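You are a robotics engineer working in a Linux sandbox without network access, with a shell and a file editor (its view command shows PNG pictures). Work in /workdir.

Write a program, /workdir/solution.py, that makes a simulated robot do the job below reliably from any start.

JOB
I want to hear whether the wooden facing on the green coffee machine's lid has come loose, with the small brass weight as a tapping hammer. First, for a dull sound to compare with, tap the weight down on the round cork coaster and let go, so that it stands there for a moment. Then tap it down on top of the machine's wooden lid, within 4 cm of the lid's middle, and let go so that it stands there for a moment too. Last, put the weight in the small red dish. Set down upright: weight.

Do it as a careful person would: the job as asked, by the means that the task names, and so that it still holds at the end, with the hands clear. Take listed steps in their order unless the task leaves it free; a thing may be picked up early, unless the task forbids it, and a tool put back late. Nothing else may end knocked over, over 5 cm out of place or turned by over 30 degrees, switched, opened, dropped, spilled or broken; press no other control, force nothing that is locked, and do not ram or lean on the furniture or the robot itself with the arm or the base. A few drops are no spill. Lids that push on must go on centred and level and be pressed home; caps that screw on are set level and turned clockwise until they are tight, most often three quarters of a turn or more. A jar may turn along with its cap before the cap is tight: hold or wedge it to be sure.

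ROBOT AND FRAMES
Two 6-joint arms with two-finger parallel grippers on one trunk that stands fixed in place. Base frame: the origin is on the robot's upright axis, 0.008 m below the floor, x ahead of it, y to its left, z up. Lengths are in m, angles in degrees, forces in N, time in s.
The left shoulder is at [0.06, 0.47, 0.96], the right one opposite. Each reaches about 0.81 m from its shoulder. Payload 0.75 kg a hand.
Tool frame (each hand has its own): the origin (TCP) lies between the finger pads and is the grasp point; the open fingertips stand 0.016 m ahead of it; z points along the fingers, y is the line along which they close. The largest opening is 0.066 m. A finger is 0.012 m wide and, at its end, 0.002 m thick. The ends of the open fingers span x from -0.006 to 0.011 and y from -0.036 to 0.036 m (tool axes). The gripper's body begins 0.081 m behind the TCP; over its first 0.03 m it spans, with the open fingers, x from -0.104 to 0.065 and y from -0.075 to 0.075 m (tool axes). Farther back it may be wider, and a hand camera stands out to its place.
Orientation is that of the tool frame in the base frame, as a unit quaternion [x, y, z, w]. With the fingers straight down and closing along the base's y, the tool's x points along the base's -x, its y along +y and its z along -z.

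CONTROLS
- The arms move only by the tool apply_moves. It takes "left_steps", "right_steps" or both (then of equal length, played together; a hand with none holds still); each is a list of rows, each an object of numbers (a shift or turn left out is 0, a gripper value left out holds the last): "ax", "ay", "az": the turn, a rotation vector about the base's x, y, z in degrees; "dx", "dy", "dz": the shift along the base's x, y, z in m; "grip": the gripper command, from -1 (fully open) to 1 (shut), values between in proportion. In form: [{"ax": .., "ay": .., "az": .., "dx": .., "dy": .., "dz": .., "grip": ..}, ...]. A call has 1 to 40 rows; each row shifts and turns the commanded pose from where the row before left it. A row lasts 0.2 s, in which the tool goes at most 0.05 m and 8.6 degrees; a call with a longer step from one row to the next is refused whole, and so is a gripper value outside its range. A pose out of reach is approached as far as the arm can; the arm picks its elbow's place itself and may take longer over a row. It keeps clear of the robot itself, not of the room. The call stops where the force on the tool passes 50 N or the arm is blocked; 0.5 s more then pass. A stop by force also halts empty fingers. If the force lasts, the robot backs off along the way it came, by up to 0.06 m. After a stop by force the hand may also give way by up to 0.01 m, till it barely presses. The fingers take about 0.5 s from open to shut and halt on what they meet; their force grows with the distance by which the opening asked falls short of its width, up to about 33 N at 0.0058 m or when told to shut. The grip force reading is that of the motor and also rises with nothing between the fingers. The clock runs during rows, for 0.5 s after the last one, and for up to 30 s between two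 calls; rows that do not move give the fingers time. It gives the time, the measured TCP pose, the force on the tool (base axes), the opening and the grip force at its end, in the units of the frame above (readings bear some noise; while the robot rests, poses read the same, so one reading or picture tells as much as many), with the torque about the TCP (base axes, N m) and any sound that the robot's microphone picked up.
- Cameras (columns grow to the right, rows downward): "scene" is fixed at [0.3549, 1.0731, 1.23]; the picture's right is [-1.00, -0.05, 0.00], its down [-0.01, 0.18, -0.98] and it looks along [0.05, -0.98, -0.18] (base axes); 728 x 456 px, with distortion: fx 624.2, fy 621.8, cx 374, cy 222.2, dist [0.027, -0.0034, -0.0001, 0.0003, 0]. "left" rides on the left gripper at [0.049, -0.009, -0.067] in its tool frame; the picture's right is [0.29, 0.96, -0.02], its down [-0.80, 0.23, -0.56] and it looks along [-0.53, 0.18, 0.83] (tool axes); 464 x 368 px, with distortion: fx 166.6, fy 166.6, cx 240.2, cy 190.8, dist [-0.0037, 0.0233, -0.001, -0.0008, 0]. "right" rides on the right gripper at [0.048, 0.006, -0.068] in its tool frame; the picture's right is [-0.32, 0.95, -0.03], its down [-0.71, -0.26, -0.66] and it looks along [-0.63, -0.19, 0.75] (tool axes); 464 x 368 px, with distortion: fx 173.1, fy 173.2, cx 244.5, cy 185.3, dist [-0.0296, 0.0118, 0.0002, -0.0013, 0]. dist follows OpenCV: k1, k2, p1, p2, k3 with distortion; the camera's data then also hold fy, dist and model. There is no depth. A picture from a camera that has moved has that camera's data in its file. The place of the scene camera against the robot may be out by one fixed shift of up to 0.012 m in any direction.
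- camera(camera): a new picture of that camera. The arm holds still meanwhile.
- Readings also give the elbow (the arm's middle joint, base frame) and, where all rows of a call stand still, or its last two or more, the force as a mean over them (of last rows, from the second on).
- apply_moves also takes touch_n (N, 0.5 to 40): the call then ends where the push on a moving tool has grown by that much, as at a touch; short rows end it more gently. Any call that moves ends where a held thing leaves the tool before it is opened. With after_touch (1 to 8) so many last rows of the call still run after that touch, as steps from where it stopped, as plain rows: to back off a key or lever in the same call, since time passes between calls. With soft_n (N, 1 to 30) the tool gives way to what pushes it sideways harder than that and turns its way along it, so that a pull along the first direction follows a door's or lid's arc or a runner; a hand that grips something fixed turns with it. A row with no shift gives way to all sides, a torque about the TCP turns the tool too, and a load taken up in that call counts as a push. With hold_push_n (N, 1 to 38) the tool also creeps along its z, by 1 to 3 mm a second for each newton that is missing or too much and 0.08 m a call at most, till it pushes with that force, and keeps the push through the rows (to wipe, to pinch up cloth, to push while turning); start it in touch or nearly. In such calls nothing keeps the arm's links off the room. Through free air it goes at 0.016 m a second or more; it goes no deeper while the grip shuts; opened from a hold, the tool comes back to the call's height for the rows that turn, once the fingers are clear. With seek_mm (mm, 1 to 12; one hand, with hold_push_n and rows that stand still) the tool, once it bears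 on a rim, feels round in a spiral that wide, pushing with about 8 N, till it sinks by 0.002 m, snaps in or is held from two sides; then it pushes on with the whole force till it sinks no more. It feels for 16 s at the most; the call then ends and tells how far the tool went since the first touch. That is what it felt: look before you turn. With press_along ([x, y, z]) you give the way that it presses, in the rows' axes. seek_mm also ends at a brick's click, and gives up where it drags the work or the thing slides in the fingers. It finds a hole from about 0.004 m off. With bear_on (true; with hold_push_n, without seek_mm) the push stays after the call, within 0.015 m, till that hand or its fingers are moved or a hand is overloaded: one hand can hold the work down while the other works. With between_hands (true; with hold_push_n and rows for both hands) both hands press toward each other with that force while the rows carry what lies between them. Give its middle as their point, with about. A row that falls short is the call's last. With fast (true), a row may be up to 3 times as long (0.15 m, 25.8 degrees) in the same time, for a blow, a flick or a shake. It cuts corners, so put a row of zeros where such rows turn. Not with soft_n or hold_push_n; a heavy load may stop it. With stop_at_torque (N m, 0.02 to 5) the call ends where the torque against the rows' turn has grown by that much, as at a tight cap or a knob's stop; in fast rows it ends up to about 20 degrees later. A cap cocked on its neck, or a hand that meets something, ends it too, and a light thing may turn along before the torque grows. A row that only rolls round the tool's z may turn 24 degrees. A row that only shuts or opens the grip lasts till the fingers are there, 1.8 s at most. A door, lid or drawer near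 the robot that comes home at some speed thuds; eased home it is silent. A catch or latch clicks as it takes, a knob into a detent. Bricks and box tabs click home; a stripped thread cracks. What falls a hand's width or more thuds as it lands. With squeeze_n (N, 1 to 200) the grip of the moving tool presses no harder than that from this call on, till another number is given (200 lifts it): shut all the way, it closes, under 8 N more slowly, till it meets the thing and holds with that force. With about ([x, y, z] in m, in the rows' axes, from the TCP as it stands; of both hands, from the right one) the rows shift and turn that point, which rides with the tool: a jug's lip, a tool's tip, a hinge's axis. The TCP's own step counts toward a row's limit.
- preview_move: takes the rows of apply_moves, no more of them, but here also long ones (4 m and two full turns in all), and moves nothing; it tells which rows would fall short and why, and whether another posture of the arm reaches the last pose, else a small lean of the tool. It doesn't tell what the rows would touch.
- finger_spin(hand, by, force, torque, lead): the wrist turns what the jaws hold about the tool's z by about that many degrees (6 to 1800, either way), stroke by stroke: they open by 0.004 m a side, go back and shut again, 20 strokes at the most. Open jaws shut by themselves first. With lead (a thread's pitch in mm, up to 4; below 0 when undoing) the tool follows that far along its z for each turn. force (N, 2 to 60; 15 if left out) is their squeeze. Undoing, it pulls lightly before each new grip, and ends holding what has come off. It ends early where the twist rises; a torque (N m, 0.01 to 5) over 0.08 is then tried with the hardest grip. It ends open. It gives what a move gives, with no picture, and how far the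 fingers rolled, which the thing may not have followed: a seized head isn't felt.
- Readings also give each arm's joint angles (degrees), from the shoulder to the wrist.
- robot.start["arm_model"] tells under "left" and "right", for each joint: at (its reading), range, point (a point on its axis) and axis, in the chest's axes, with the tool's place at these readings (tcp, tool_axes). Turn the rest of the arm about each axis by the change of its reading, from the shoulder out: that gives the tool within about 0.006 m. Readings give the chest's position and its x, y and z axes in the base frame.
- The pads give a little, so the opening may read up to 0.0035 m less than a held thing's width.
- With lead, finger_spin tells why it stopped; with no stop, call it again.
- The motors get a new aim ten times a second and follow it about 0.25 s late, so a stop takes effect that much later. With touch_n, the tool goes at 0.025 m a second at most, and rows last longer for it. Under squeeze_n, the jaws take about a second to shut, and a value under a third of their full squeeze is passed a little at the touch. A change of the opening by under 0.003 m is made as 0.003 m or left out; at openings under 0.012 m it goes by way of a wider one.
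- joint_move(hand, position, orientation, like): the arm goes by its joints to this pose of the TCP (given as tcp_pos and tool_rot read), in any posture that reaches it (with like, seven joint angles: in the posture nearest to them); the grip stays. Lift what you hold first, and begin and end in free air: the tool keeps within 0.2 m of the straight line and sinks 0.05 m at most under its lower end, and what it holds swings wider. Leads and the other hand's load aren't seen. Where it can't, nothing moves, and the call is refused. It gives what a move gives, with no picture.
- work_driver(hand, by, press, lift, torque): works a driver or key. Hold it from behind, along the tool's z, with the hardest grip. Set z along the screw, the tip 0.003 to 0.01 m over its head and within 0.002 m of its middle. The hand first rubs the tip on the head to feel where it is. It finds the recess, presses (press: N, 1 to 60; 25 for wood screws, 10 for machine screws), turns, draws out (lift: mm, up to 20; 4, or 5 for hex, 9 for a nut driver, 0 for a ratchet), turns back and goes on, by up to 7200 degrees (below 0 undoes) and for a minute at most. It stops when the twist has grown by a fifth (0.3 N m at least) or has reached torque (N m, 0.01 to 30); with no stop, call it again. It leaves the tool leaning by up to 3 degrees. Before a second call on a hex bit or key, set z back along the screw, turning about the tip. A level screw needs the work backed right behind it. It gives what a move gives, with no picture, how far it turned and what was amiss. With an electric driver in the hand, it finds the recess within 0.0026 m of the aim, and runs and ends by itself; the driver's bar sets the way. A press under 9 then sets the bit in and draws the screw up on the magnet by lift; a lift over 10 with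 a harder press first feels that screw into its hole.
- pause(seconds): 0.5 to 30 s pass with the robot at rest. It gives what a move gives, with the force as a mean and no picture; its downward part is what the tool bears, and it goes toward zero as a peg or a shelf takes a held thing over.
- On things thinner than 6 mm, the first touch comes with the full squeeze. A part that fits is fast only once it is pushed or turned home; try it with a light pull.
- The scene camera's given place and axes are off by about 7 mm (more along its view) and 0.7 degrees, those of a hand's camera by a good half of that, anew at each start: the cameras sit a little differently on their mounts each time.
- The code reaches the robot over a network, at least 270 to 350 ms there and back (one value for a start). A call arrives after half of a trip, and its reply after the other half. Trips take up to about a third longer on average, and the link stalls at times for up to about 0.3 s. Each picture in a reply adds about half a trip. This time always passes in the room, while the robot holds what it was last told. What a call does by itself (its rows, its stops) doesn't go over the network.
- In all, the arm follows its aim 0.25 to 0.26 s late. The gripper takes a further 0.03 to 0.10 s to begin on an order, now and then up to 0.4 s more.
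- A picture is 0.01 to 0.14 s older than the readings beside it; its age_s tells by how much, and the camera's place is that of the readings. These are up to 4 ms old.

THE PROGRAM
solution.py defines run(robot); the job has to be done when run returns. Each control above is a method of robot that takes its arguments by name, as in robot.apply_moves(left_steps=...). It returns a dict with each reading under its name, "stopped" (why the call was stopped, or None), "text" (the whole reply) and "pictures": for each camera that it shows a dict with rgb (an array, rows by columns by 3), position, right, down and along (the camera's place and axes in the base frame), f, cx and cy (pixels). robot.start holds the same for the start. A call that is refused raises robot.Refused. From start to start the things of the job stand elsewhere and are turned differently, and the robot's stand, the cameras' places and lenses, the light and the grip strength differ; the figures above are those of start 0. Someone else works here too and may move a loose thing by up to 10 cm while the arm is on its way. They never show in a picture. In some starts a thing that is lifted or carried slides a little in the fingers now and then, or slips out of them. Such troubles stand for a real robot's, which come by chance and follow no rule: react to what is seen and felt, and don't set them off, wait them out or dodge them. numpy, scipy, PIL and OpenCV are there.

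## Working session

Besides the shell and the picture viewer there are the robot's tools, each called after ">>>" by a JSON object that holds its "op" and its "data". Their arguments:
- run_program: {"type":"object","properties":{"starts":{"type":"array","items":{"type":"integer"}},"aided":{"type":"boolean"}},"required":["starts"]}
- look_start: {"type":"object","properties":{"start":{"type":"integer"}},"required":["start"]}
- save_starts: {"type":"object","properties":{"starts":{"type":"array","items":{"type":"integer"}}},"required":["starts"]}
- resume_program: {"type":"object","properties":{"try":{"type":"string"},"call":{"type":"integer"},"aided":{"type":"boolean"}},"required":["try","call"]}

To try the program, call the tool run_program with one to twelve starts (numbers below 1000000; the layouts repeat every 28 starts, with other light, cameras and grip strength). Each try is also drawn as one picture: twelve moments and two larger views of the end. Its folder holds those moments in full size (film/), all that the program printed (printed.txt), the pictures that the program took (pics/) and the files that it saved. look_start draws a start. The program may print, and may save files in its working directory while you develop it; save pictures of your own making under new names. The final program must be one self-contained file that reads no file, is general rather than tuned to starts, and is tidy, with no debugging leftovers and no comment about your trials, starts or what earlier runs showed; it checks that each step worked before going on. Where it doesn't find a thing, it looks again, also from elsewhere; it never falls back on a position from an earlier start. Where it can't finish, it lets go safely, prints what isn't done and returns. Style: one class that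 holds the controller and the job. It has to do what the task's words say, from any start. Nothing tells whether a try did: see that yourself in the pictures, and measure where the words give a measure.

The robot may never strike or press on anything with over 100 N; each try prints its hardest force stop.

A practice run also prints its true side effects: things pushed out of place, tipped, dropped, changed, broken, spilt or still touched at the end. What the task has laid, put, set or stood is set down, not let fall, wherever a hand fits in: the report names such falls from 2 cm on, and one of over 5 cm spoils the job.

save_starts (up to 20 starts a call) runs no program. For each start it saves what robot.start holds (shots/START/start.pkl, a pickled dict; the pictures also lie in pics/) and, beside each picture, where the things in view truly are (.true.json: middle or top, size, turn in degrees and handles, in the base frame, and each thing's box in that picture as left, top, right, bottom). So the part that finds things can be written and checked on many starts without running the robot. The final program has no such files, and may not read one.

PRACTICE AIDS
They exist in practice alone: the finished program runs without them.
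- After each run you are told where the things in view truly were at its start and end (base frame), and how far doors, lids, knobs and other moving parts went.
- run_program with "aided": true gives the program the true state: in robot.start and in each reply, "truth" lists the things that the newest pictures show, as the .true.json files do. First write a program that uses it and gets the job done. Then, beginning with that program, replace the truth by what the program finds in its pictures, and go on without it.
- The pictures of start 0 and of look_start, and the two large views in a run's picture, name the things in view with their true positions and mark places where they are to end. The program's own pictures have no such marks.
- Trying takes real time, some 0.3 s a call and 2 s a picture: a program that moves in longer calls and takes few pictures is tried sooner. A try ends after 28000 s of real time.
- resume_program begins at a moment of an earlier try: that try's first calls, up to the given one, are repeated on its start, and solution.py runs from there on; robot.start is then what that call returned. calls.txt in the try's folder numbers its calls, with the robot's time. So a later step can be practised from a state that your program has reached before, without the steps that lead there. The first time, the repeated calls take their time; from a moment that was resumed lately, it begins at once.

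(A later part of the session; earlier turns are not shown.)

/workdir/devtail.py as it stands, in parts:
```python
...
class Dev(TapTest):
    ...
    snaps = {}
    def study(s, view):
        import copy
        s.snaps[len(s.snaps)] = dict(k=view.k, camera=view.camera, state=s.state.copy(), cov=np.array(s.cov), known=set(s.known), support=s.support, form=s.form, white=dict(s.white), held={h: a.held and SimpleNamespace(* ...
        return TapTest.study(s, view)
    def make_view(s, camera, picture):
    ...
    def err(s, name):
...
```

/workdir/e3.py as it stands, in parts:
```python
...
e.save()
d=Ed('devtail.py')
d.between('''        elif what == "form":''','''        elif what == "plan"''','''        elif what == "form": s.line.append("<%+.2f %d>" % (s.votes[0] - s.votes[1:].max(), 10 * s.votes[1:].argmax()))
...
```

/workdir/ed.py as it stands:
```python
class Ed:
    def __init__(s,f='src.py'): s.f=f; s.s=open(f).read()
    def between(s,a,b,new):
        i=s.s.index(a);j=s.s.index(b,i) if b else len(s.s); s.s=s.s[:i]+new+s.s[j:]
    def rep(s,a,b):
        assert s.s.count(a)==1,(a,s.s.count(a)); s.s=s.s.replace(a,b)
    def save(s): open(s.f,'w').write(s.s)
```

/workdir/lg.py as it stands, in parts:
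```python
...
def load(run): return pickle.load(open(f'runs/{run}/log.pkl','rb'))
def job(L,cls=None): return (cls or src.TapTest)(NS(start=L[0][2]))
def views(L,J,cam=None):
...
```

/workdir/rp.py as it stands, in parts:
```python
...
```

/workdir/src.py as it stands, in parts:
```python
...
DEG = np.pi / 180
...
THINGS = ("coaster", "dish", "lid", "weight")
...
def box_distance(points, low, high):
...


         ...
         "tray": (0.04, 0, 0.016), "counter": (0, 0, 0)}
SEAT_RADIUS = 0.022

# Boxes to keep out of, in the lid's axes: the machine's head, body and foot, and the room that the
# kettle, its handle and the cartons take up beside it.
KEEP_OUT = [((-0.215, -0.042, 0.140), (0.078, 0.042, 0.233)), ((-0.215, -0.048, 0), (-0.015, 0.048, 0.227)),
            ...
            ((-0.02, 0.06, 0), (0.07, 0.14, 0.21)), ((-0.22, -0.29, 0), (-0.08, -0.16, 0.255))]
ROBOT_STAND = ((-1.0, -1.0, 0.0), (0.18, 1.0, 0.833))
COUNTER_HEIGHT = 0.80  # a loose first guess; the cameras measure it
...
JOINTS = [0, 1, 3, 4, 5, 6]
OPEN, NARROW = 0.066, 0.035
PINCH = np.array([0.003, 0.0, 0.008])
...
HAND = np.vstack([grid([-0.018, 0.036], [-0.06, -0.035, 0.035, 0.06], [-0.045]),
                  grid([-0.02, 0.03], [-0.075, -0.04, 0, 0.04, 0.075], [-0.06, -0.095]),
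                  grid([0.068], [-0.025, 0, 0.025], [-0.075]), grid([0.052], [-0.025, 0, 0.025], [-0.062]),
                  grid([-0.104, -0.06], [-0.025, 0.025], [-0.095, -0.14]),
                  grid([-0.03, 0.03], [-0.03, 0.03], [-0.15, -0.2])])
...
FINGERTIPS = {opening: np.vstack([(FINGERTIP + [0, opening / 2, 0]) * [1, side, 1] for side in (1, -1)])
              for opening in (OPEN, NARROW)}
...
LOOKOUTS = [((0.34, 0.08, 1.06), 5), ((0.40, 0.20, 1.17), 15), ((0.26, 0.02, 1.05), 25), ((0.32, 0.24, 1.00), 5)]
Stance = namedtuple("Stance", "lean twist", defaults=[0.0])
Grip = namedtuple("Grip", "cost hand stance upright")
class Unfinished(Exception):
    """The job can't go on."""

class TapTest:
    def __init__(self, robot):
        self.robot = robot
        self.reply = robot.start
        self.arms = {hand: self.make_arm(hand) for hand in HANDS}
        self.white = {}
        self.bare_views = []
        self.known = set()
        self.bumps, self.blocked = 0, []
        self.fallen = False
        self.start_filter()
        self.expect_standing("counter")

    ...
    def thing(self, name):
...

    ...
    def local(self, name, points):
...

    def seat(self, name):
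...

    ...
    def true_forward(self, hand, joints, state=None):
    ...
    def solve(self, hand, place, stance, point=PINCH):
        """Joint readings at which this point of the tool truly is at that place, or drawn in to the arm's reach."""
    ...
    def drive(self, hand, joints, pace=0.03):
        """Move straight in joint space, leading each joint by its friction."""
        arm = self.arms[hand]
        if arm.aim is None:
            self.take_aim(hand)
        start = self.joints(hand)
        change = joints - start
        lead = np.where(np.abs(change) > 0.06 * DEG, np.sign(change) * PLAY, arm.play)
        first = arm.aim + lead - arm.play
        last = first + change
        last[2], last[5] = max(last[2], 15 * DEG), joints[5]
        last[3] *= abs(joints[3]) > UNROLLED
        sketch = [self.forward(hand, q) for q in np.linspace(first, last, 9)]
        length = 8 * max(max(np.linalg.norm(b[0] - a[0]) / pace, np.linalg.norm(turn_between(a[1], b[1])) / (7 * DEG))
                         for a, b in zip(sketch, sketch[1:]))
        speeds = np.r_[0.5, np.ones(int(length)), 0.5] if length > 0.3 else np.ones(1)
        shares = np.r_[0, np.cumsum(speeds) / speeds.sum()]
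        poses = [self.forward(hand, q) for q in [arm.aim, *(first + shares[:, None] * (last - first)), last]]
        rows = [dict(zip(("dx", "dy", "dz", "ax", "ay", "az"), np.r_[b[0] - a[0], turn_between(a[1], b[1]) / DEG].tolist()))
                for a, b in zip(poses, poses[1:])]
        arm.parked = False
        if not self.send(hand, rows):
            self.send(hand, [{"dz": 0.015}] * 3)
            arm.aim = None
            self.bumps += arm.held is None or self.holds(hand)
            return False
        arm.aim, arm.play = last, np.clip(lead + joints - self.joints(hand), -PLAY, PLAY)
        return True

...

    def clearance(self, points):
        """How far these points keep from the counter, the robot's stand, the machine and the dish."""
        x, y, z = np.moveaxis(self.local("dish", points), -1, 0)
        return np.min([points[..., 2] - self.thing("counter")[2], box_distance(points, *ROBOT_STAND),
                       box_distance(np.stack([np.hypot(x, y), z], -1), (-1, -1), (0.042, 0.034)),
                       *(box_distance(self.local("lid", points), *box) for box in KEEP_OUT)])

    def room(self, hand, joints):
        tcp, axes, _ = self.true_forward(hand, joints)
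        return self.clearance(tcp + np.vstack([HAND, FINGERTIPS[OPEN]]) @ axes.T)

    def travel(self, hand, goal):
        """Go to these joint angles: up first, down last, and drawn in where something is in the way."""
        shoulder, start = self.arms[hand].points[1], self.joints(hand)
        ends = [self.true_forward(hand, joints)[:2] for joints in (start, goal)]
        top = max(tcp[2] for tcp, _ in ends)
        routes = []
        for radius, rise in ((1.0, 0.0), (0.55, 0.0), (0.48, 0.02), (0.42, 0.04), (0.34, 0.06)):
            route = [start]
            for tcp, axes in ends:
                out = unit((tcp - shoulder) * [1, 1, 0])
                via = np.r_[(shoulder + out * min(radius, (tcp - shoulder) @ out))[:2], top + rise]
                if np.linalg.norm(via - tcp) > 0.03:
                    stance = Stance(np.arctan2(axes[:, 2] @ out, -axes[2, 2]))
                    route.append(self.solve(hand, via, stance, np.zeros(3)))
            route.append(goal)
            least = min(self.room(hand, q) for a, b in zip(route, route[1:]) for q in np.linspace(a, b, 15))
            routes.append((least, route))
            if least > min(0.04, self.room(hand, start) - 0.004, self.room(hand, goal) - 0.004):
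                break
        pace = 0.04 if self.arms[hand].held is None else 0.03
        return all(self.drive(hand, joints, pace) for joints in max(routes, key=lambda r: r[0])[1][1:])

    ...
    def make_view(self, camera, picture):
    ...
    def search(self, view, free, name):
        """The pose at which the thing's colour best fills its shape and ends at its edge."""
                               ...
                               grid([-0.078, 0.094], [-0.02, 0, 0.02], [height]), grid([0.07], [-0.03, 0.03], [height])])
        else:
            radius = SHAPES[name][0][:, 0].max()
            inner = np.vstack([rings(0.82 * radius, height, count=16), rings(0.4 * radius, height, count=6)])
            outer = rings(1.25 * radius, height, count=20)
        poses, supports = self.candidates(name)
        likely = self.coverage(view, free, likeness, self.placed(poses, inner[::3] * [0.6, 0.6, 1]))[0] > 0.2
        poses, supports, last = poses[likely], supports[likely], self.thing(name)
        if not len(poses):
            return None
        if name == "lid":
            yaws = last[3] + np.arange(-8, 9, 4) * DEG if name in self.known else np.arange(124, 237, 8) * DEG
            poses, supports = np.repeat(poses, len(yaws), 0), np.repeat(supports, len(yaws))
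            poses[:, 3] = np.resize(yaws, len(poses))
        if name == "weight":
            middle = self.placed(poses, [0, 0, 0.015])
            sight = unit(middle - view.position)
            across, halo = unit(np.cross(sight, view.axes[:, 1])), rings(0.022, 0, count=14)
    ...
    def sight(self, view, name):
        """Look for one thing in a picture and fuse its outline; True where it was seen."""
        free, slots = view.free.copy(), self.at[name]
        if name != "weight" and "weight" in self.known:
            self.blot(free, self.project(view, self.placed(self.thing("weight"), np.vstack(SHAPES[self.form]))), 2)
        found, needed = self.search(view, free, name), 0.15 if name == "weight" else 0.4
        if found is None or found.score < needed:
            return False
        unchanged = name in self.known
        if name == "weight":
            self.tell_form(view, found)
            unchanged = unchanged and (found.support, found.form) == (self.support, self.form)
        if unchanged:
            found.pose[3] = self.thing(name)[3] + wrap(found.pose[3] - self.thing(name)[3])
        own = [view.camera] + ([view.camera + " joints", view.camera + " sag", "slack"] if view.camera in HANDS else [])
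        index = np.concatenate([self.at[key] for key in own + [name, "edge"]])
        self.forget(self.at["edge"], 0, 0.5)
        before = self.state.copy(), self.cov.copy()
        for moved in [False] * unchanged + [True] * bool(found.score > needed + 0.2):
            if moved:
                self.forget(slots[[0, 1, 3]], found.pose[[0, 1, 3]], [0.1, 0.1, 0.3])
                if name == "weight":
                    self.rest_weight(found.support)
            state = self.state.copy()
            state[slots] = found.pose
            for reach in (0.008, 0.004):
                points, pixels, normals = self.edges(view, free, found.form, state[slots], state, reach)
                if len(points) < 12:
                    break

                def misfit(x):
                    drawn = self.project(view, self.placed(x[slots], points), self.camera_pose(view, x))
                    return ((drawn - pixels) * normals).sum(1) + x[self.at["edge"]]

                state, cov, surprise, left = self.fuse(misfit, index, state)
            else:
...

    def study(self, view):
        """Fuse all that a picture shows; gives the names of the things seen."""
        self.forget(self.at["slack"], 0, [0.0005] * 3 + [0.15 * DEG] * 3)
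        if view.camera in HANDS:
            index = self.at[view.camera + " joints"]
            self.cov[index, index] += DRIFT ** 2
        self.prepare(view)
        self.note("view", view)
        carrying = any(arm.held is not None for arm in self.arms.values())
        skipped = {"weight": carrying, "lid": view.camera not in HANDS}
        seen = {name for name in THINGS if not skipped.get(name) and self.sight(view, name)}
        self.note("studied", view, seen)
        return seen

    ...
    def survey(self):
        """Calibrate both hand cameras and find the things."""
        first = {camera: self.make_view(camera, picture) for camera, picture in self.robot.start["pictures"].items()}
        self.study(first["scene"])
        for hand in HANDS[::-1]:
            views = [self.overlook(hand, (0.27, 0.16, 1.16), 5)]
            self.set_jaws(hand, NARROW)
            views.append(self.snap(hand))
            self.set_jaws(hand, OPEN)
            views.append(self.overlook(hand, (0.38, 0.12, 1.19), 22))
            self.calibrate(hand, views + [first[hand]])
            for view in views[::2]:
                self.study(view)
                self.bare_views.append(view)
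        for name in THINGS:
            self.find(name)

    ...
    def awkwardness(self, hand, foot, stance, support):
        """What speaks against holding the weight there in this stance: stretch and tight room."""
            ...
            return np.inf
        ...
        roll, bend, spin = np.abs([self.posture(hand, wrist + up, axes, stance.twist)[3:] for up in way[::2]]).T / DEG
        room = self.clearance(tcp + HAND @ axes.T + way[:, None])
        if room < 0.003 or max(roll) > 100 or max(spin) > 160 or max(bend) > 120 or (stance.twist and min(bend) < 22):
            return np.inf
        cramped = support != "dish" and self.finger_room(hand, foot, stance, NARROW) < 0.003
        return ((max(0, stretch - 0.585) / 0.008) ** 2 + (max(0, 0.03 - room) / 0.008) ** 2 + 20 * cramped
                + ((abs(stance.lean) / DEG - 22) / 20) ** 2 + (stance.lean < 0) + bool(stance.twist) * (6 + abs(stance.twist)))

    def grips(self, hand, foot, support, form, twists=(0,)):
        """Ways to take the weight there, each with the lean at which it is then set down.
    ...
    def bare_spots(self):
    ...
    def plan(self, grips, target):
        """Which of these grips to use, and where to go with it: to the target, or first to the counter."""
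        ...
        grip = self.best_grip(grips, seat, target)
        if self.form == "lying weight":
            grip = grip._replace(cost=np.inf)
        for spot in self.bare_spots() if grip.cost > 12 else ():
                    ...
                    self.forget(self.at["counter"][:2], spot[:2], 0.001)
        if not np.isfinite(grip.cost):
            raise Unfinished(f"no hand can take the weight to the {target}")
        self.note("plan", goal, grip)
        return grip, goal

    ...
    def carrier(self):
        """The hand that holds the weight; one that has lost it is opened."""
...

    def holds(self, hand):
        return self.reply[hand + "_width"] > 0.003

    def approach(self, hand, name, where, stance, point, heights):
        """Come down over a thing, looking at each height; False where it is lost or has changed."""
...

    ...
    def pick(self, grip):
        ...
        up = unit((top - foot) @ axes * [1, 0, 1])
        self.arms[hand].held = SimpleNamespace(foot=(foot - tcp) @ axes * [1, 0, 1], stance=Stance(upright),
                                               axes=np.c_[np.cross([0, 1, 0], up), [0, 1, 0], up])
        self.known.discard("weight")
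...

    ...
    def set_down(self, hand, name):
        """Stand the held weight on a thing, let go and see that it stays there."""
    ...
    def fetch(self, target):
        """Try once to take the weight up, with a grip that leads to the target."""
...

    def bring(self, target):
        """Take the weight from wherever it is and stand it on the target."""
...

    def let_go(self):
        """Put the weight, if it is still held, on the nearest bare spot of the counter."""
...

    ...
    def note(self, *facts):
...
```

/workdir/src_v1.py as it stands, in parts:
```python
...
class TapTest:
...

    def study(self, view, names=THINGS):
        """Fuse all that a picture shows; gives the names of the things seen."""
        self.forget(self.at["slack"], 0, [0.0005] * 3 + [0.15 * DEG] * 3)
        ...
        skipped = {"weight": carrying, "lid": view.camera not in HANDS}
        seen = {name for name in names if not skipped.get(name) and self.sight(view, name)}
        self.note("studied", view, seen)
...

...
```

View /workdir/tmp/a.png

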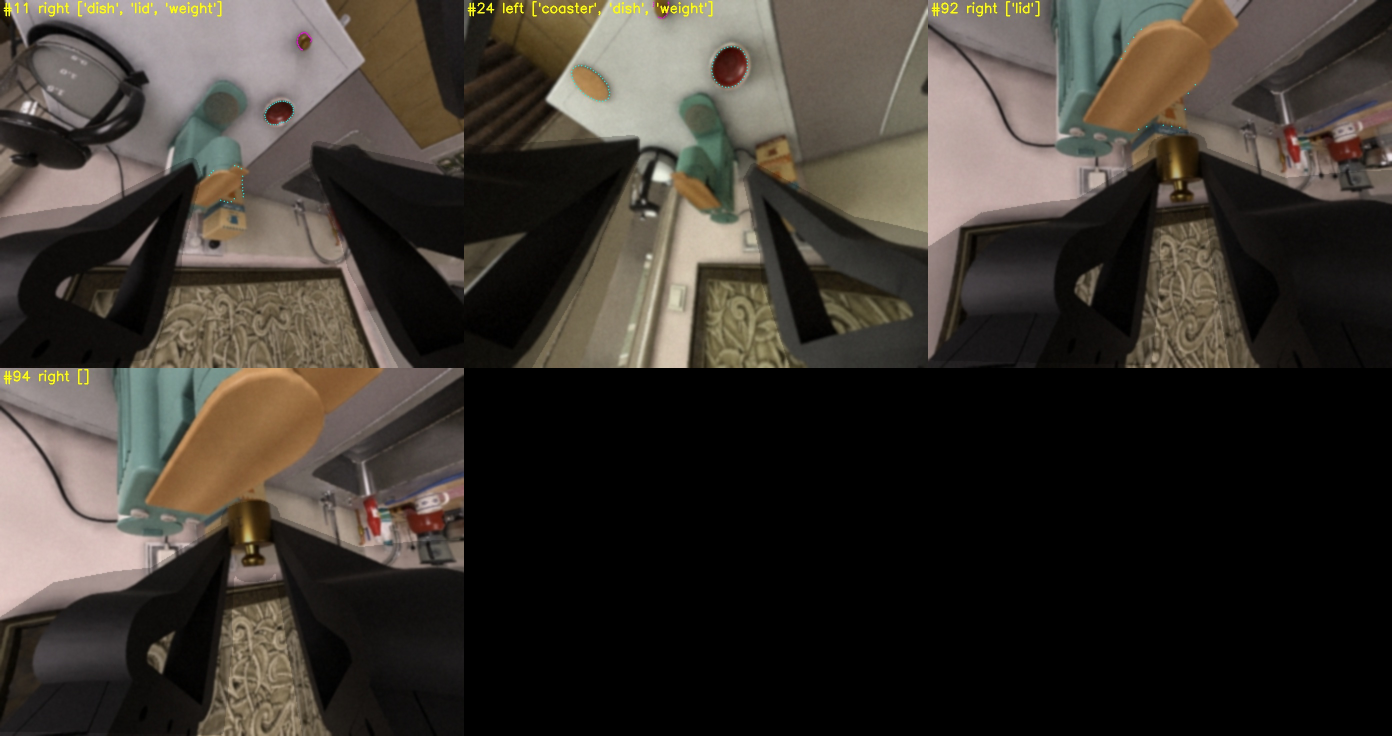

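```bash
cd /workdir && cat > e6.py <<'EOF'
from ed import Ed
e=Ed()
e.between('''# Boxes to keep out of''','''ROBOT_STAND''','''# Boxes in the lid's axes: the machine's head, body and foot, and the room that is left to the
# kettle, its handle and the cartons beside it.
MACHINE = [((-0.215, -0.042, 0.140), (0.078, 0.042, 0.233)), ((-0.215, -0.048, 0), (-0.015, 0.048, 0.227)),
           ((-0.215, -0.048, 0), (0.088, 0.048, 0.018))]
NEIGHBOURS = [((-0.14, 0.08, 0), (0.04, 0.29, 0.225)), ((-0.02, 0.06, 0), (0.07, 0.14, 0.21)),
              ((-0.22, -0.29, 0), (-0.09, -0.16, 0.255))]
''')
e.between('''    def clearance(self, points):''','''    def travel(self''','''    def clearance(self, points):
        """How far these points keep from the counter, the robot's stand, the machine and the dish."""
        x, y, z = np.moveaxis(self.local("dish", points), -1, 0)
        return np.min([points[..., 2] - self.thing("counter")[2], box_distance(points, *ROBOT_STAND),
                       box_distance(np.stack([np.hypot(x, y), z], -1), (-1, -1), (0.042, 0.034)),
                       *(box_distance(self.local("lid", points), *box) for box in MACHINE)])

    def leeway(self, points):
        """How far these points keep from the machine's neighbours."""
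        points = self.local("lid", points)
        return np.min([box_distance(points, *box) for box in NEIGHBOURS])

    def room(self, hand, joints):
        tcp, axes, _ = self.true_forward(hand, joints)
        points = tcp + np.vstack([HAND, FINGERTIPS[OPEN]]) @ axes.T
        return min(self.clearance(points), self.leeway(points))

''')
e.rep('''        room = self.clearance(tcp + HAND @ axes.T + way[:, None])
        if room < 0.003 or max(roll) > 100 or max(spin) > 160 or max(bend) > 120 or (stance.twist and min(bend) < 22):
            return np.inf
''','''        if max(roll) > 100 or max(spin) > 160 or max(bend) > 120 or (stance.twist and min(bend) < 22):
            return np.inf
        swept = tcp + HAND @ axes.T + way[:, None]
        room, leeway = self.clearance(swept), self.leeway(swept)
        if room < 0.003 or leeway < -0.06:
            return np.inf
''')
e.rep('''        return ((max(0, stretch - 0.585) / 0.008) ** 2 + (max(0, 0.03 - room) / 0.008) ** 2 + 20 * cramped
                + ((abs(stance.lean) / DEG - 22) / 20) ** 2 + (stance.lean < 0) + bool(stance.twist) * (6 + abs(stance.twist)))''',
'''        shortfalls = np.maximum([stretch - 0.585, 0.03 - room, 2 * (0.015 - leeway)], 0) / 0.008
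        return (shortfalls @ shortfalls + 20 * cramped + ((abs(stance.lean) / DEG - 22) / 20) ** 2
                + (stance.lean < 0) + bool(stance.twist) * (6 + abs(stance.twist)))''')
e.rep('''OPEN, NARROW = 0.066, 0.035''','''OPEN, NARROW = 0.066, 0.033''')
e.rep('''        found, needed = self.search(view, free, name), 0.15 if name == "weight" else 0.4
        if found is None or found.score < needed:''','''        found, (needed, convincing) = self.search(view, free, name), SCORES[name]
        if found.score < needed:''')
e.rep('''bool(found.score > needed + 0.2)''','''bool(found.score > convincing)''')
e.rep('''                if len(points) < 12:''','''                if len(points) < (20 if moved and name == "lid" else 12):''')
e.rep('''        if not len(poses):
            return None''','''        if not len(poses):
            return SimpleNamespace(score=0.0)''')
e.rep('''SEAT_RADIUS = 0.022
''','''SEAT_RADIUS = 0.022
# How well a thing must match to count as seen at its known place, and at a new one.
SCORES = {"coaster": (0.4, 0.6), "dish": (0.4, 0.6), "lid": (0.6, 0.8), "weight": (0.15, 0.35)}
''')
e.rep('''    def study(self, view):
        """Fuse all that a picture shows; gives the names of the things seen."""''','''    def study(self, view, names=THINGS):
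        """Fuse what a picture shows of these things; gives the names of those seen."""''')
e.rep('''for name in THINGS if not skipped''','''for name in names if not skipped''')
e.rep('''            for view in views[::2]:
                self.study(view)
                self.bare_views.append(view)
''','''            self.overviews += views[::2]
        self.known = set().union(*[self.study(view, ("coaster", "dish", "weight")) for view in self.overviews])
        for view in sorted(self.overviews, key=lambda view: -self.search(view, view.free, "lid").score):
            self.study(view, ["lid"])
''')
e.s=e.s.replace('self.bare_views','self.overviews')
e.between('''    def holds(self, hand):''','''    def approach(self''','''    def feel_weight(self, hand):
        """Whether the hand still holds the weight; one that has slid down to its knob hangs lower."""
        held, width = self.arms[hand].held, self.reply[hand + "_width"]
        if width < 0.016 and not held.by_knob:
            held.by_knob = True
            held.foot -= 0.02 * held.axes[:, 2]
        return width > 0.002

''')
e.s=e.s.replace('self.holds(hand)','self.feel_weight(hand)')
e.rep('''stance=Stance(upright),
                                               axes=np.c_[np.cross([0, 1, 0], up), [0, 1, 0], up])''','''stance=Stance(upright),
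                                               axes=np.c_[np.cross([0, 1, 0], up), [0, 1, 0], up], by_knob=False)''')
e.rep('''        if self.form == "lying weight":
            grip = grip._replace(cost=np.inf)''','''        dangling = any(arm.held is not None and arm.held.by_knob for arm in self.arms.values())
        if dangling or self.form == "lying weight":
            grip = grip._replace(cost=np.inf)''')
e.rep('''        if not np.isfinite(grip.cost):
            raise Unfinished(f"no hand can take the weight to the {target}")
        self.note("plan", goal, grip)
        return grip, goal''','''        if not np.isfinite(grip.cost):
            raise NoWay(f"no hand can take the weight to the {target}")
        self.note("plan", goal, grip)
        return grip, goal''')
e.rep('''class TapTest:''','''class NoWay(Unfinished):
    """No grip suits the places where the things were seen."""


class TapTest:''')
e.between('''    def bring(self, target):''','''    def let_go(self):''','''    def deliver(self, hand, target):
        """Try once to set the held weight down; True where it then stands on the target."""
        _, goal = self.plan([Grip(0, hand, None, self.arms[hand].held.stance.lean)], target)
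        return self.set_down(hand, goal) and goal == target

    def bring(self, target):
        """Take the weight from wherever it is and stand it on the target."""
        self.bumps, doubts = 0, 0
        for _ in range(24):
            hand = self.carrier()
            if self.bumps > 5:
                raise Unfinished("something is in the arm's way")
            try:
                if target not in self.known:
                    self.find(target)
                elif hand is None:
                    self.fetch(target)
                elif self.deliver(hand, target):
                    return
            except NoWay:
                doubts += 1
                if doubts > 2:
                    raise
                self.known -= {target, "weight"}
                self.fallen = hand is None
        raise Unfinished(f"the weight did not get to the {target}")

''')
e.save()
d=Ed('devtail.py')
d.rep('def study(s, view):','def study(s, view, names=THINGS):'); d.rep('TapTest.study(s, view)','TapTest.study(s, view, names)')
d.save()
EOF
python3 e6.py && cat > t11.py <<'EOF'
"""replay the survey of logged runs with the present source"""
import sys,glob,pickle,numpy as np,time
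from multiprocessing import Pool
G={}; exec(open('src.py').read()+open('devtail.py').read(),G)
from types import SimpleNamespace as NS
def one(f):
    L=pickle.load(open(f+'/log.pkl','rb'));T={}
    for n,a,r in L[:27]: T.update({t['name']:t for t in r.get('truth',[])})
    cams=[k for k,(n,a,r) in enumerate(L) if n=='camera'][:6]
    class R(G['TapTest']):
        def overlook(s,h,*a): return s.snap(h)
        def set_jaws(s,*a): pass
        def find(s,n): pass
        def snap(s,h):
            k=cams.pop(0);s.reply=[r for n,a,r in L[:k+1] if 'left_tcp_pos' in r][-1];return s.make_view(h,L[k][2]['pictures'][h])
    J=R(NS(start=L[0][2],truth=T));t=time.time();J.survey();J.reply=L[0][2];t=time.time()-t
    out=f"{f[5:]:12s} {'' if len(J.known)==4 else J.known} "+' '.join(n[0]+str(G['Dev'].err(J,n).round(0).astype(int)) for n in ('dish','lid','weight'))
    m=T.get('coffee machine')
    if m: out+=' yaw%.0f k%.3f'%((np.degrees(J.thing('lid')[3])-m['yaw']+90+180)%360-180,J.thing('lid')[4]-m['size'][2]/.2295)
    out+=f' spots {len(list(J.bare_spots()))} {t:.0f}s'
    foot=J.thing('weight')[:3];sup='counter'
    for tg in ('coaster','lid','dish'):
        try: g,goal=J.plan([g for h in G['HANDS'] for g in J.grips(h,foot,sup,'weight',range(-90,91,30))],tg);out+=f" | {goal[:3]} {g.hand[0]}{np.degrees(g.upright):.0f}{'T' if g.stance.twist else ''} {g.cost:.0f}"
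        except G['Unfinished']: out+=' | NOWAY'
        foot,sup=J.seat(tg),tg
    return out
if __name__=='__main__':
    with Pool(4) as p: print('\n'.join(p.map(one,sorted(sum([glob.glob('runs/'+a+'*') for a in sys.argv[1:]],[])))))
EOF
nproc; python3 t11.py 008 010 011
```

```text
2
008_start1    d[ 4 -2 -4] l[ 7 -4 -1] w[ 4 -1 -4] yaw-1 k0.028 spots 31 10s | coa l20 0 | lid r26 1 | dis r26 3
008_start2    d[  1 -11  -1] l[  5 -13  -1] w[  2 -11  -1] yaw0 k0.009 spots 51 11s | coa l22 0 | lid r32 3 | cou r34 7
008_start3    d[ 2 -1  4] l[ 5 -1  3] w[ 4 -1  3] yaw-1 k0.009 spots 41 12s | coa r26 0 | lid r40 2 | cou r40 8
008_start4    d[-3  1  5] l[-2  2  4] w[1 1 4] yaw1 k0.013 spots 37 16s | coa l22 0 | lid l36 1 | cou l36 7
008_start5    d[ 2 -1 -3] l[ 4 -5 -2] w[ 2 -2 -3] yaw-1 k0.019 spots 26 11s | coa r22 0 | lid r40 2 | cou r40 8
008_start6    d[ 0 -3  1] l[ 4 -3 -2] w[ 2 -4  0] yaw-1 k0.003 spots 45 11s | coa l22 0 | lid r30 0 | cou r30 6
010_start10   d[ 0 -8 -5] l[  0 -10  -5] w[-2 -7 -5] yaw-1 k0.015 spots 43 11s | coa l22 0 | lid r34 1 | cou r34 7
010_start11   d[-1 -2  1] l[ 3 -1 -1] w[ 1 -2  1] yaw-1 k0.008 spots 47 11s | coa l22 0 | lid r28 0 | cou r28 6
010_start13   d[ 4  6 -4] l[10  4 -4] w[ 6  6 -4] yaw1 k0.014 spots 28 11s | coa r28 0 | lid r28 0 | dis r26 1
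010_start14   d[ 4  3 -6] l[ 7  0 -4] w[ 1  1 -6] yaw-1 k0.025 spots 51 12s | coa l22 0 | lid l36 1 | cou l36 7
010_start8    d[-1  0  6] l[2 2 3] w[1 1 7] yaw-0 k0.002 spots 37 11s | coa r16 1 | lid r26 5 | cou r28 6
010_start9    d[-6 -5  7] l[-5 -2  3] w[-4 -2  6] yaw-0 k-0.007 spots 44 11s | coa r24 0 | lid r38 1 | cou r38 7
011_start1    d[ 4 -1 -4] l[ 7 -3 -2] w[ 4  0 -4] yaw-1 k0.026 spots 30 10s | coa l20 0 | lid r26 1 | dis r26 3
011_start15   d[-2 -1 -1] l[ 6 -4 -1] w[-3 -4 -1] yaw-3 k0.015 spots 42 10s | coa l22 0 | lid r40 2 | cou r40 8
011_start17   d[ 5  1 -6] l[ 7 -2 -5] w[ 5  2 -7] yaw-0 k0.019 spots 54 11s | coa l22 0 | lid r28 0 | cou r28 6
011_start18   d[ 14   3 -12] l[16 -1 -9] w[ 12   3 -13] yaw-0 k0.030 spots 39 12s | coa l24 0 | lid l36 1 | cou l36 7
011_start19   d[-3 -3 10] l[-6  2  7] w[-2 -2  9] yaw-2 k0.004 spots 42 10s | coa r22 0 | lid r46 4 | cou r46 12
011_start20   d[ 1 -5 -1] l[-4 -2  0] w[ 1 -2 -1] yaw-2 k0.018 spots 45 5s | coa l22 0 | lid r40 2 | cou r40 8
011_start21  {'weight', 'dish', 'coaster'} d[-3 -1  1] l[-592  -27   -1] w[-3 -1  0] yaw-179 k0.003 spots 41 11s | coa r28 0 | lid l22 0 | dis l20 0
011_start5    d[ 3 -1 -1] l[ 3 -4  0] w[ 3 -1 -1] yaw-0 k0.022 spots 27 6s | coa r22 0 | lid r40 2 | cou r40 8
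```

```bash
cd /workdir && cat > e7.py <<'EOF'
from ed import Ed
e=Ed()
e.rep('(0.38, 0.12, 1.19), 22)','(0.39, 0.12, 1.20), 32)')
e.rep('(20 if moved and name == "lid" else 12)','(17 if moved and name == "lid" else 12)')
e.rep('((0.40, 0.20, 1.17), 15)','((0.44, 0.15, 1.18), 28)')
e.save()
EOF
python3 e7.py; python3 t11.py 011_start21; cat src.py devtail.py > solution.py && python3 -c "import solution"; python3 - <<'EOF'
import sys; sys.path.insert(0,'/workdir')
from rp import *
L=load('011_start21');J=job(L)
for p,l in LOOKOUTS+[((0.39, 0.12, 1.20), 32),((0.27, 0.16, 1.16), 5)]: print(p,J.solve('left',np.array(p),Stance(l*DEG))/DEG)
EOF
```

```text
011_start21   d[-5 -2 -3] l[ 4 -3 -5] w[-4 -2 -4] yaw-0 k0.002 spots 42 5s | coa r28 0 | lid l48 4 | cou l46 11
(0.34, 0.08, 1.06) [54.3 22.5 57.4 -0.  95.1 -0. ]
(0.44, 0.15, 1.18) [40.1 14.1 50.6 -0.  87.3 -0. ]
(0.26, 0.02, 1.05) [66.1  9.4 82.  -0.  63.7 -0. ]
(0.32, 0.24, 1.0) [ 41.5  -4.2 105.1  -0.   74.2  -0. ]
(0.39, 0.12, 1.2) [46.7  8.5 55.9 -0.  83.6 -0. ]
(0.27, 0.16, 1.16) [ 55.9   4.2  63.9  -0.  107.   -0. ]
```

>>> {"op": "run_program", "data": {"starts": [18,22,23,24,25,26,27,33], "aided": true}}

```text
start 18: the program ran to its end; ended at 581 s after 336 calls; force stops 0; side effects: none; picture: runs/012_start18/film.png
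truly, at the start (base frame, m): hundred gram weight middle [0.408, 0.202, 0.828], turned 112.0 degrees; cork coaster middle [0.347, -0.016, 0.815], turned 153.0 degrees; coffee machine middle [0.571, 0.012, 0.93], turned -94.0 degrees; garlic dish middle [0.542, 0.21, 0.829], turned 115.0 degrees; capsule lid middle [0.504, 0.016, 1.05], turned to -0.0 degrees (shut 0.0, open 85.0); pantry door latch bolt middle [0.305, -0.804, 1.011], slid to -0.0 (shut 0.0, open 0.012); coffee machine power button middle [0.614, 0.038, 1.049], slid to -0.0 (shut 0.0, open 0.003); pantry door handle middle [0.374, -0.84, 1.011], turned to -0.0 degrees (shut 0.0, open 38.0); coffee machine espresso button middle [0.612, 0.009, 1.049], slid to -0.0 (shut 0.0, open 0.003); kettle lid middle [0.603, -0.215, 1.026], turned to -0.0 degrees (shut 0.0, open 82.0); coffee machine lungo button middle [0.61, -0.021, 1.049], slid to -0.0 (shut 0.0, open 0.003)
truly, at the end (base frame, m): hundred gram weight middle [0.544, 0.208, 0.835], turned -175.0 degrees; cork coaster middle [0.345, -0.018, 0.815], turned 153.0 degrees; coffee machine middle [0.571, 0.012, 0.93], turned -94.0 degrees; garlic dish middle [0.543, 0.21, 0.829], turned 115.0 degrees; pantry door latch bolt middle [0.305, -0.804, 1.011], slid to -0.0 (shut 0.0, open 0.012); pantry door handle middle [0.374, -0.84, 1.011], turned to -0.0 degrees (shut 0.0, open 38.0); kettle lid middle [0.603, -0.215, 1.026], turned to -0.0 degrees (shut 0.0, open 82.0)
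truly, parts that move: capsule lid turns from 0 (shut) to 85 (open) degrees: -0 at the start, -0 to -0 on the way, -0 at the end; pantry door latch bolt slides from 0 (shut) to 12 (open) mm: -0 at the start, -0 to -0 on the way, -0 at the end; coffee machine power button slides from 0 (shut) to 3 (open) mm: -0 at the start, -0 to -0 on the way, -0 at the end; pantry door handle turns from 0 (shut) to 38 (open) degrees: -0 at the start, -0 to -0 on the way, -0 at the end; coffee machine espresso button slides from 0 (shut) to 3 (open) mm: -0 at the start, -0 to -0 on the way, -0 at the end; kettle lid turns from 0 (shut) to 82 (open) degrees: -0 at the start, -0 to -0 on the way, -0 at the end; coffee machine lungo button slides from 0 (shut) to 3 (open) mm: -0 at the start, -0 to -0 on the way, -0 at the end; kettle switch turns from 0 (shut) to 14 (open) degrees: 0 at the start, 0 to 0 on the way, 0 at the end
Set down and let go: coaster.
The weight slipped out of the fingers.
The weight slipped out of the fingers.
Set down and let go: lid.
The weight slipped out of the fingers.
Set down and let go: dish.

start 22: the program ran to its end; ended at 311 s after 170 calls; force stops 0; side effects: none; picture: runs/012_start22/film.png
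truly, at the start (base frame, m): hundred gram weight middle [0.445, -0.008, 0.802], turned 117.0 degrees; cork coaster middle [0.327, -0.145, 0.789], turned 121.0 degrees; coffee machine middle [0.63, -0.074, 0.9], turned -104.0 degrees; garlic dish middle [0.587, 0.092, 0.802], turned -150.0 degrees; capsule lid middle [0.567, -0.058, 1.016], turned to -0.0 degrees (shut 0.0, open 85.0); kettle lid middle [0.568, -0.239, 0.993], turned to -0.0 degrees (shut 0.0, open 82.0); coffee machine lungo button middle [0.661, -0.111, 1.016], slid to -0.0 (shut 0.0, open 0.003); kettle switch middle [0.511, -0.159, 0.821], turned to 0.0 degrees (shut 0.0, open 14.0); coffee machine espresso button middle [0.668, -0.083, 1.016], slid to -0.0 (shut 0.0, open 0.003)
truly, at the end (base frame, m): hundred gram weight middle [0.588, 0.092, 0.808], turned 143.0 degrees; cork coaster middle [0.327, -0.145, 0.789], turned 121.0 degrees; coffee machine middle [0.63, -0.074, 0.9], turned -104.0 degrees; garlic dish middle [0.587, 0.092, 0.802], turned -150.0 degrees; pantry door latch bolt middle [0.222, -0.777, 0.978], slid to -0.0 (shut 0.0, open 0.012); pantry door handle middle [0.284, -0.818, 0.979], turned to -0.0 degrees (shut 0.0, open 38.0); kettle lid middle [0.568, -0.239, 0.993], turned to -0.0 degrees (shut 0.0, open 82.0)
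truly, parts that move: capsule lid turns from 0 (shut) to 85 (open) degrees: -0 at the start, -0 to -0 on the way, -0 at the end; kettle lid turns from 0 (shut) to 82 (open) degrees: -0 at the start, -0 to -0 on the way, -0 at the end; coffee machine lungo button slides from 0 (shut) to 3 (open) mm: -0 at the start, -0 to -0 on the way, -0 at the end; kettle switch turns from 0 (shut) to 14 (open) degrees: 0 at the start, 0 to 0 on the way, 0 at the end; coffee machine espresso button slides from 0 (shut) to 3 (open) mm: -0 at the start, -0 to -0 on the way, -0 at the end; coffee machine power button slides from 0 (shut) to 3 (open) mm: -0 at the start, -0 to -0 on the way, -0 at the end; pantry door latch bolt slides from 0 (shut) to 12 (open) mm: -0 at the start, -0 to -0 on the way, -0 at the end; pantry door handle turns from 0 (shut) to 38 (open) degrees: -0 at the start, -0 to -0 on the way, -0 at the end
Set down and let go: coaster.
Set down and let go: lid.
Set down and let go: dish.

start 23: the program ran to its end; ended at 315 s after 177 calls; force stops 0; side effects: none; picture: runs/012_start23/film.png
truly, at the start (base frame, m): hundred gram weight middle [0.384, 0.09, 0.812], turned -66.0 degrees; cork coaster middle [0.394, -0.115, 0.799], turned -146.0 degrees; coffee machine middle [0.651, -0.113, 0.912], turned -103.0 degrees; garlic dish middle [0.505, 0.089, 0.813], turned -57.0 degrees; kettle lid middle [0.59, -0.282, 1.007], turned to -0.0 degrees (shut 0.0, open 82.0); pantry door latch bolt middle [0.243, -0.835, 0.992], slid to -0.0 (shut 0.0, open 0.012); capsule lid middle [0.587, -0.098, 1.031], turned to -0.0 degrees (shut 0.0, open 85.0); pantry door handle middle [0.307, -0.876, 0.993], turned to -0.0 degrees (shut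 0.0, open 38.0)
truly, at the end (base frame, m): hundred gram weight middle [0.503, 0.089, 0.819], turned -44.0 degrees; cork coaster middle [0.393, -0.115, 0.799], turned -146.0 degrees; coffee machine middle [0.651, -0.113, 0.912], turned -103.0 degrees; garlic dish middle [0.504, 0.089, 0.813], turned -57.0 degrees; kettle lid middle [0.59, -0.282, 1.007], turned to -0.0 degrees (shut 0.0, open 82.0); pantry door latch bolt middle [0.243, -0.835, 0.992], slid to -0.0 (shut 0.0, open 0.012); pantry door handle middle [0.307, -0.876, 0.993], turned to -0.0 degrees (shut 0.0, open 38.0)
truly, parts that move: kettle lid turns from 0 (shut) to 82 (open) degrees: -0 at the start, -0 to -0 on the way, -0 at the end; pantry door latch bolt slides from 0 (shut) to 12 (open) mm: -0 at the start, -0 to -0 on the way, -0 at the end; capsule lid turns from 0 (shut) to 85 (open) degrees: -0 at the start, -0 to -0 on the way, -0 at the end; pantry door handle turns from 0 (shut) to 38 (open) degrees: -0 at the start, -0 to -0 on the way, -0 at the end; dishwasher programme dial turns from 0 (shut) to 120 (open) degrees: 0 at the start, 0 to 0 on the way, 0 at the end; kettle switch turns from 0 (shut) to 14 (open) degrees: 0 at the start, 0 to 0 on the way, 0 at the end; coffee machine lungo button slides from 0 (shut) to 3 (open) mm: -0 at the start, -0 to -0 on the way, -0 at the end; coffee machine espresso button slides from 0 (shut) to 3 (open) mm: -0 at the start, -0 to -0 on the way, -0 at the end
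Set down and let go: coaster.
Set down and let go: lid.
Set down and let go: dish.

start 24: the program ran to its end; ended at 305 s after 172 calls; force stops 0; side effects: none; picture: runs/012_start24/film.png
truly, at the start (base frame, m): hundred gram weight middle [0.379, -0.011, 0.804], turned -57.0 degrees; cork coaster middle [0.361, -0.15, 0.791], turned 10.0 degrees; coffee machine middle [0.552, -0.077, 0.902], turned -86.0 degrees; garlic dish middle [0.527, 0.109, 0.804], turned 61.0 degrees; capsule lid middle [0.488, -0.081, 1.018], turned to -0.0 degrees (shut 0.0, open 85.0); coffee machine lungo button middle [0.594, -0.103, 1.018], slid to -0.0 (shut 0.0, open 0.003); coffee machine espresso button middle [0.592, -0.074, 1.018], slid to -0.0 (shut 0.0, open 0.003); coffee machine power button middle [0.59, -0.046, 1.018], slid to -0.0 (shut 0.0, open 0.003); kettle lid middle [0.609, -0.294, 0.995], turned to -0.0 degrees (shut 0.0, open 82.0); water tank lid middle [0.659, -0.07, 1.012], turned -79.0 degrees; tap spout middle [0.674, 0.598, 1.039], turned to 0.0 degrees (shut 0.0, open 60.0); kettle switch middle [0.539, -0.226, 0.823], turned to 0.0 degrees (shut 0.0, open 14.0)
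truly, at the end (base frame, m): hundred gram weight middle [0.524, 0.11, 0.81], turned -28.0 degrees; cork coaster middle [0.359, -0.151, 0.791], turned 10.0 degrees; coffee machine middle [0.552, -0.077, 0.902], turned -86.0 degrees; garlic dish middle [0.526, 0.108, 0.805], turned 62.0 degrees; kettle lid middle [0.609, -0.294, 0.995], turned to -0.0 degrees (shut 0.0, open 82.0)
truly, parts that move: capsule lid turns from 0 (shut) to 85 (open) degrees: -0 at the start, -0 to -0 on the way, -0 at the end; coffee machine lungo button slides from 0 (shut) to 3 (open) mm: -0 at the start, -0 to -0 on the way, -0 at the end; coffee machine espresso button slides from 0 (shut) to 3 (open) mm: -0 at the start, -0 to -0 on the way, -0 at the end; coffee machine power button slides from 0 (shut) to 3 (open) mm: -0 at the start, -0 to -0 on the way, -0 at the end; kettle lid turns from 0 (shut) to 82 (open) degrees: -0 at the start, -0 to -0 on the way, -0 at the end; tap spout turns from 0 (shut) to 60 (open) degrees: 0 at the start, 0 to 0 on the way, 0 at the end; kettle switch turns from 0 (shut) to 14 (open) degrees: 0 at the start, 0 to 0 on the way, 0 at the end; dishwasher power button slides from 0 (shut) to 3 (open) mm: -0 at the start, -0 to -0 on the way, -0 at the end
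Set down and let go: coaster.
Set down and let go: lid.
Set down and let go: dish.

start 25: the program ran to its end; ended at 379 s after 220 calls; force stops 0; side effects: none; picture: runs/012_start25/film.png
truly, at the start (base frame, m): hundred gram weight middle [0.401, -0.007, 0.814], turned -172.0 degrees; cork coaster middle [0.3, -0.029, 0.801], turned -55.0 degrees; coffee machine middle [0.631, -0.045, 0.914], turned -100.0 degrees; garlic dish middle [0.451, 0.101, 0.815], turned -174.0 degrees; pantry door latch bolt middle [0.263, -0.792, 0.995], slid to -0.0 (shut 0.0, open 0.012); pantry door handle middle [0.329, -0.829, 0.996], turned to -0.0 degrees (shut 0.0, open 38.0); kettle lid middle [0.579, -0.218, 1.01], turned to -0.0 degrees (shut 0.0, open 82.0)
truly, at the end (base frame, m): hundred gram weight middle [0.452, 0.102, 0.82], turned -154.0 degrees; cork coaster middle [0.3, -0.029, 0.801], turned -55.0 degrees; coffee machine middle [0.631, -0.045, 0.914], turned -100.0 degrees; garlic dish middle [0.451, 0.102, 0.815], turned -174.0 degrees; pantry door latch bolt middle [0.263, -0.792, 0.995], slid to -0.0 (shut 0.0, open 0.012); pantry door handle middle [0.329, -0.829, 0.996], turned to -0.0 degrees (shut 0.0, open 38.0); kettle lid middle [0.579, -0.218, 1.01], turned to -0.0 degrees (shut 0.0, open 82.0)
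truly, parts that move: pantry door latch bolt slides from 0 (shut) to 12 (open) mm: -0 at the start, -0 to -0 on the way, -0 at the end; pantry door handle turns from 0 (shut) to 38 (open) degrees: -0 at the start, -0 to -0 on the way, -0 at the end; kettle lid turns from 0 (shut) to 82 (open) degrees: -0 at the start, -0 to -0 on the way, -0 at the end; capsule lid turns from 0 (shut) to 85 (open) degrees: -0 at the start, -0 to -0 on the way, -0 at the end; kettle switch turns from 0 (shut) to 14 (open) degrees: 0 at the start, 0 to 0 on the way, 0 at the end; coffee machine lungo button slides from 0 (shut) to 3 (open) mm: -0 at the start, -0 to -0 on the way, -0 at the end; coffee machine espresso button slides from 0 (shut) to 3 (open) mm: -0 at the start, -0 to -0 on the way, -0 at the end; coffee machine power button slides from 0 (shut) to 3 (open) mm: -0 at the start, -0 to -0 on the way, -0 at the end
Set down and let go: coaster.
The weight slipped out of the fingers.
Set down and let go: lid.
The weight slipped out of the fingers.
Set down and let go: dish.

start 26: the program ran to its end; ended at 292 s after 170 calls; force stops 0; side effects: none; picture: runs/012_start26/film.png
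truly, at the start (base frame, m): hundred gram weight middle [0.423, 0.157, 0.846], turned -154.0 degrees; cork coaster middle [0.315, -0.097, 0.833], turned 11.0 degrees; coffee machine middle [0.639, 0.115, 0.95], turned -74.0 degrees; garlic dish middle [0.449, 0.286, 0.847], turned 121.0 degrees; pantry door latch bolt middle [0.338, -0.766, 1.032], slid to -0.0 (shut 0.0, open 0.013); pantry door handle middle [0.41, -0.797, 1.033], turned to -0.0 degrees (shut 0.0, open 38.0)
truly, at the end (base frame, m): hundred gram weight middle [0.451, 0.286, 0.853], turned -123.0 degrees; cork coaster middle [0.317, -0.094, 0.833], turned 11.0 degrees; coffee machine middle [0.639, 0.115, 0.95], turned -74.0 degrees; garlic dish middle [0.45, 0.286, 0.847], turned 121.0 degrees; pantry door latch bolt middle [0.338, -0.766, 1.032], slid to -0.0 (shut 0.0, open 0.013); pantry door handle middle [0.41, -0.797, 1.033], turned to -0.0 degrees (shut 0.0, open 38.0)
truly, parts that move: pantry door latch bolt slides from 0 (shut) to 13 (open) mm: -0 at the start, -0 to -0 on the way, -0 at the end; pantry door handle turns from 0 (shut) to 38 (open) degrees: -0 at the start, -0 to -0 on the way, -0 at the end; kettle lid turns from 0 (shut) to 82 (open) degrees: -0 at the start, -0 to -0 on the way, -0 at the end; kettle switch turns from 0 (shut) to 14 (open) degrees: 0 at the start, 0 to 0 on the way, 0 at the end; capsule lid turns from 0 (shut) to 85 (open) degrees: -0 at the start, -0 to -0 on the way, -0 at the end; coffee machine lungo button slides from 0 (shut) to 3 (open) mm: -0 at the start, -0 to -0 on the way, -0 at the end; coffee machine espresso button slides from 0 (shut) to 3 (open) mm: -0 at the start, -0 to -0 on the way, -0 at the end; coffee machine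 power button slides from 0 (shut) to 3 (open) mm: -0 at the start, -0 to -0 on the way, -0 at the end
Set down and let go: coaster.
Set down and let go: lid.
Set down and let go: dish.

start 27: the program ran to its end; ended at 281 s after 162 calls; force stops 0; side effects: none; picture: runs/012_start27/film.png
truly, at the start (base frame, m): hundred gram weight middle [0.339, 0.122, 0.845], turned 128.0 degrees; cork coaster middle [0.396, -0.052, 0.832], turned 156.0 degrees; coffee machine middle [0.651, 0.024, 0.948], turned -93.0 degrees; garlic dish middle [0.578, 0.158, 0.846], turned 37.0 degrees; pantry door latch bolt middle [0.348, -0.827, 1.03], slid to -0.0 (shut 0.0, open 0.013); kettle lid middle [0.617, -0.214, 1.046], turned to -0.0 degrees (shut 0.0, open 82.0); pantry door handle middle [0.419, -0.859, 1.031], turned to -0.0 degrees (shut 0.0, open 38.0)
truly, at the end (base frame, m): hundred gram weight middle [0.579, 0.157, 0.852], turned 148.0 degrees; cork coaster middle [0.396, -0.052, 0.832], turned 156.0 degrees; coffee machine middle [0.651, 0.024, 0.948], turned -93.0 degrees; garlic dish middle [0.578, 0.158, 0.846], turned 37.0 degrees; pantry door latch bolt middle [0.348, -0.827, 1.03], slid to -0.0 (shut 0.0, open 0.013); pantry door handle middle [0.419, -0.859, 1.031], turned to -0.0 degrees (shut 0.0, open 38.0); kettle lid middle [0.617, -0.214, 1.046], turned to -0.0 degrees (shut 0.0, open 82.0)
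truly, parts that move: pantry door latch bolt slides from 0 (shut) to 13 (open) mm: -0 at the start, -0 to -0 on the way, -0 at the end; kettle lid turns from 0 (shut) to 82 (open) degrees: -0 at the start, -0 to -0 on the way, -0 at the end; pantry door handle turns from 0 (shut) to 38 (open) degrees: -0 at the start, -0 to -0 on the way, -0 at the end; capsule lid turns from 0 (shut) to 85 (open) degrees: -0 at the start, -0 to -0 on the way, -0 at the end; kettle switch turns from 0 (shut) to 14 (open) degrees: 0 at the start, 0 to 0 on the way, 0 at the end; coffee machine lungo button slides from 0 (shut) to 3 (open) mm: -0 at the start, -0 to -0 on the way, -0 at the end; coffee machine espresso button slides from 0 (shut) to 3 (open) mm: -0 at the start, -0 to -0 on the way, -0 at the end; coffee machine power button slides from 0 (shut) to 3 (open) mm: -0 at the start, -0 to -0 on the way, -0 at the end
Set down and let go: coaster.
Set down and let go: lid.
Set down and let go: dish.

start 33: the program ran to its end; ended at 304 s after 183 calls; force stops 0; side effects: none; picture: runs/012_start33/film.png
truly, at the start (base frame, m): hundred gram weight middle [0.416, 0.065, 0.791], turned -160.0 degrees; cork coaster middle [0.405, -0.053, 0.778], turned -82.0 degrees; coffee machine middle [0.638, -0.044, 0.889], turned -102.0 degrees; garlic dish middle [0.38, 0.175, 0.792], turned 158.0 degrees; pantry door latch bolt middle [0.253, -0.759, 0.968], slid to -0.0 (shut 0.0, open 0.012); pantry door handle middle [0.317, -0.798, 0.968], turned to -0.0 degrees (shut 0.0, open 38.0); capsule lid middle [0.575, -0.03, 1.006], turned to -0.0 degrees (shut 0.0, open 85.0); kettle lid middle [0.581, -0.211, 0.982], turned to -0.0 degrees (shut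 0.0, open 82.0)
truly, at the end (base frame, m): hundred gram weight middle [0.379, 0.176, 0.798], turned -132.0 degrees; cork coaster middle [0.408, -0.054, 0.778], turned -82.0 degrees; coffee machine middle [0.638, -0.044, 0.889], turned -102.0 degrees; garlic dish middle [0.38, 0.176, 0.792], turned 159.0 degrees; pantry door latch bolt middle [0.253, -0.759, 0.968], slid to -0.0 (shut 0.0, open 0.012); pantry door handle middle [0.317, -0.798, 0.968], turned to -0.0 degrees (shut 0.0, open 38.0); kettle lid middle [0.581, -0.211, 0.982], turned to -0.0 degrees (shut 0.0, open 82.0)
truly, parts that move: pantry door latch bolt slides from 0 (shut) to 12 (open) mm: -0 at the start, -0 to -0 on the way, -0 at the end; pantry door handle turns from 0 (shut) to 38 (open) degrees: -0 at the start, -0 to -0 on the way, -0 at the end; capsule lid turns from 0 (shut) to 85 (open) degrees: -0 at the start, -0 to -0 on the way, -0 at the end; kettle lid turns from 0 (shut) to 82 (open) degrees: -0 at the start, -0 to -0 on the way, -0 at the end; kettle switch turns from 0 (shut) to 14 (open) degrees: 0 at the start, 0 to 0 on the way, 0 at the end; coffee machine lungo button slides from 0 (shut) to 3 (open) mm: -0 at the start, -0 to -0 on the way, -0 at the end; coffee machine espresso button slides from 0 (shut) to 3 (open) mm: -0 at the start, -0 to -0 on the way, -0 at the end; coffee machine power button slides from 0 (shut) to 3 (open) mm: -0 at the start, -0 to -0 on the way, -0 at the end
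Set down and let go: coaster.
Set down and let go: lid.
Set down and let go: dish.
```

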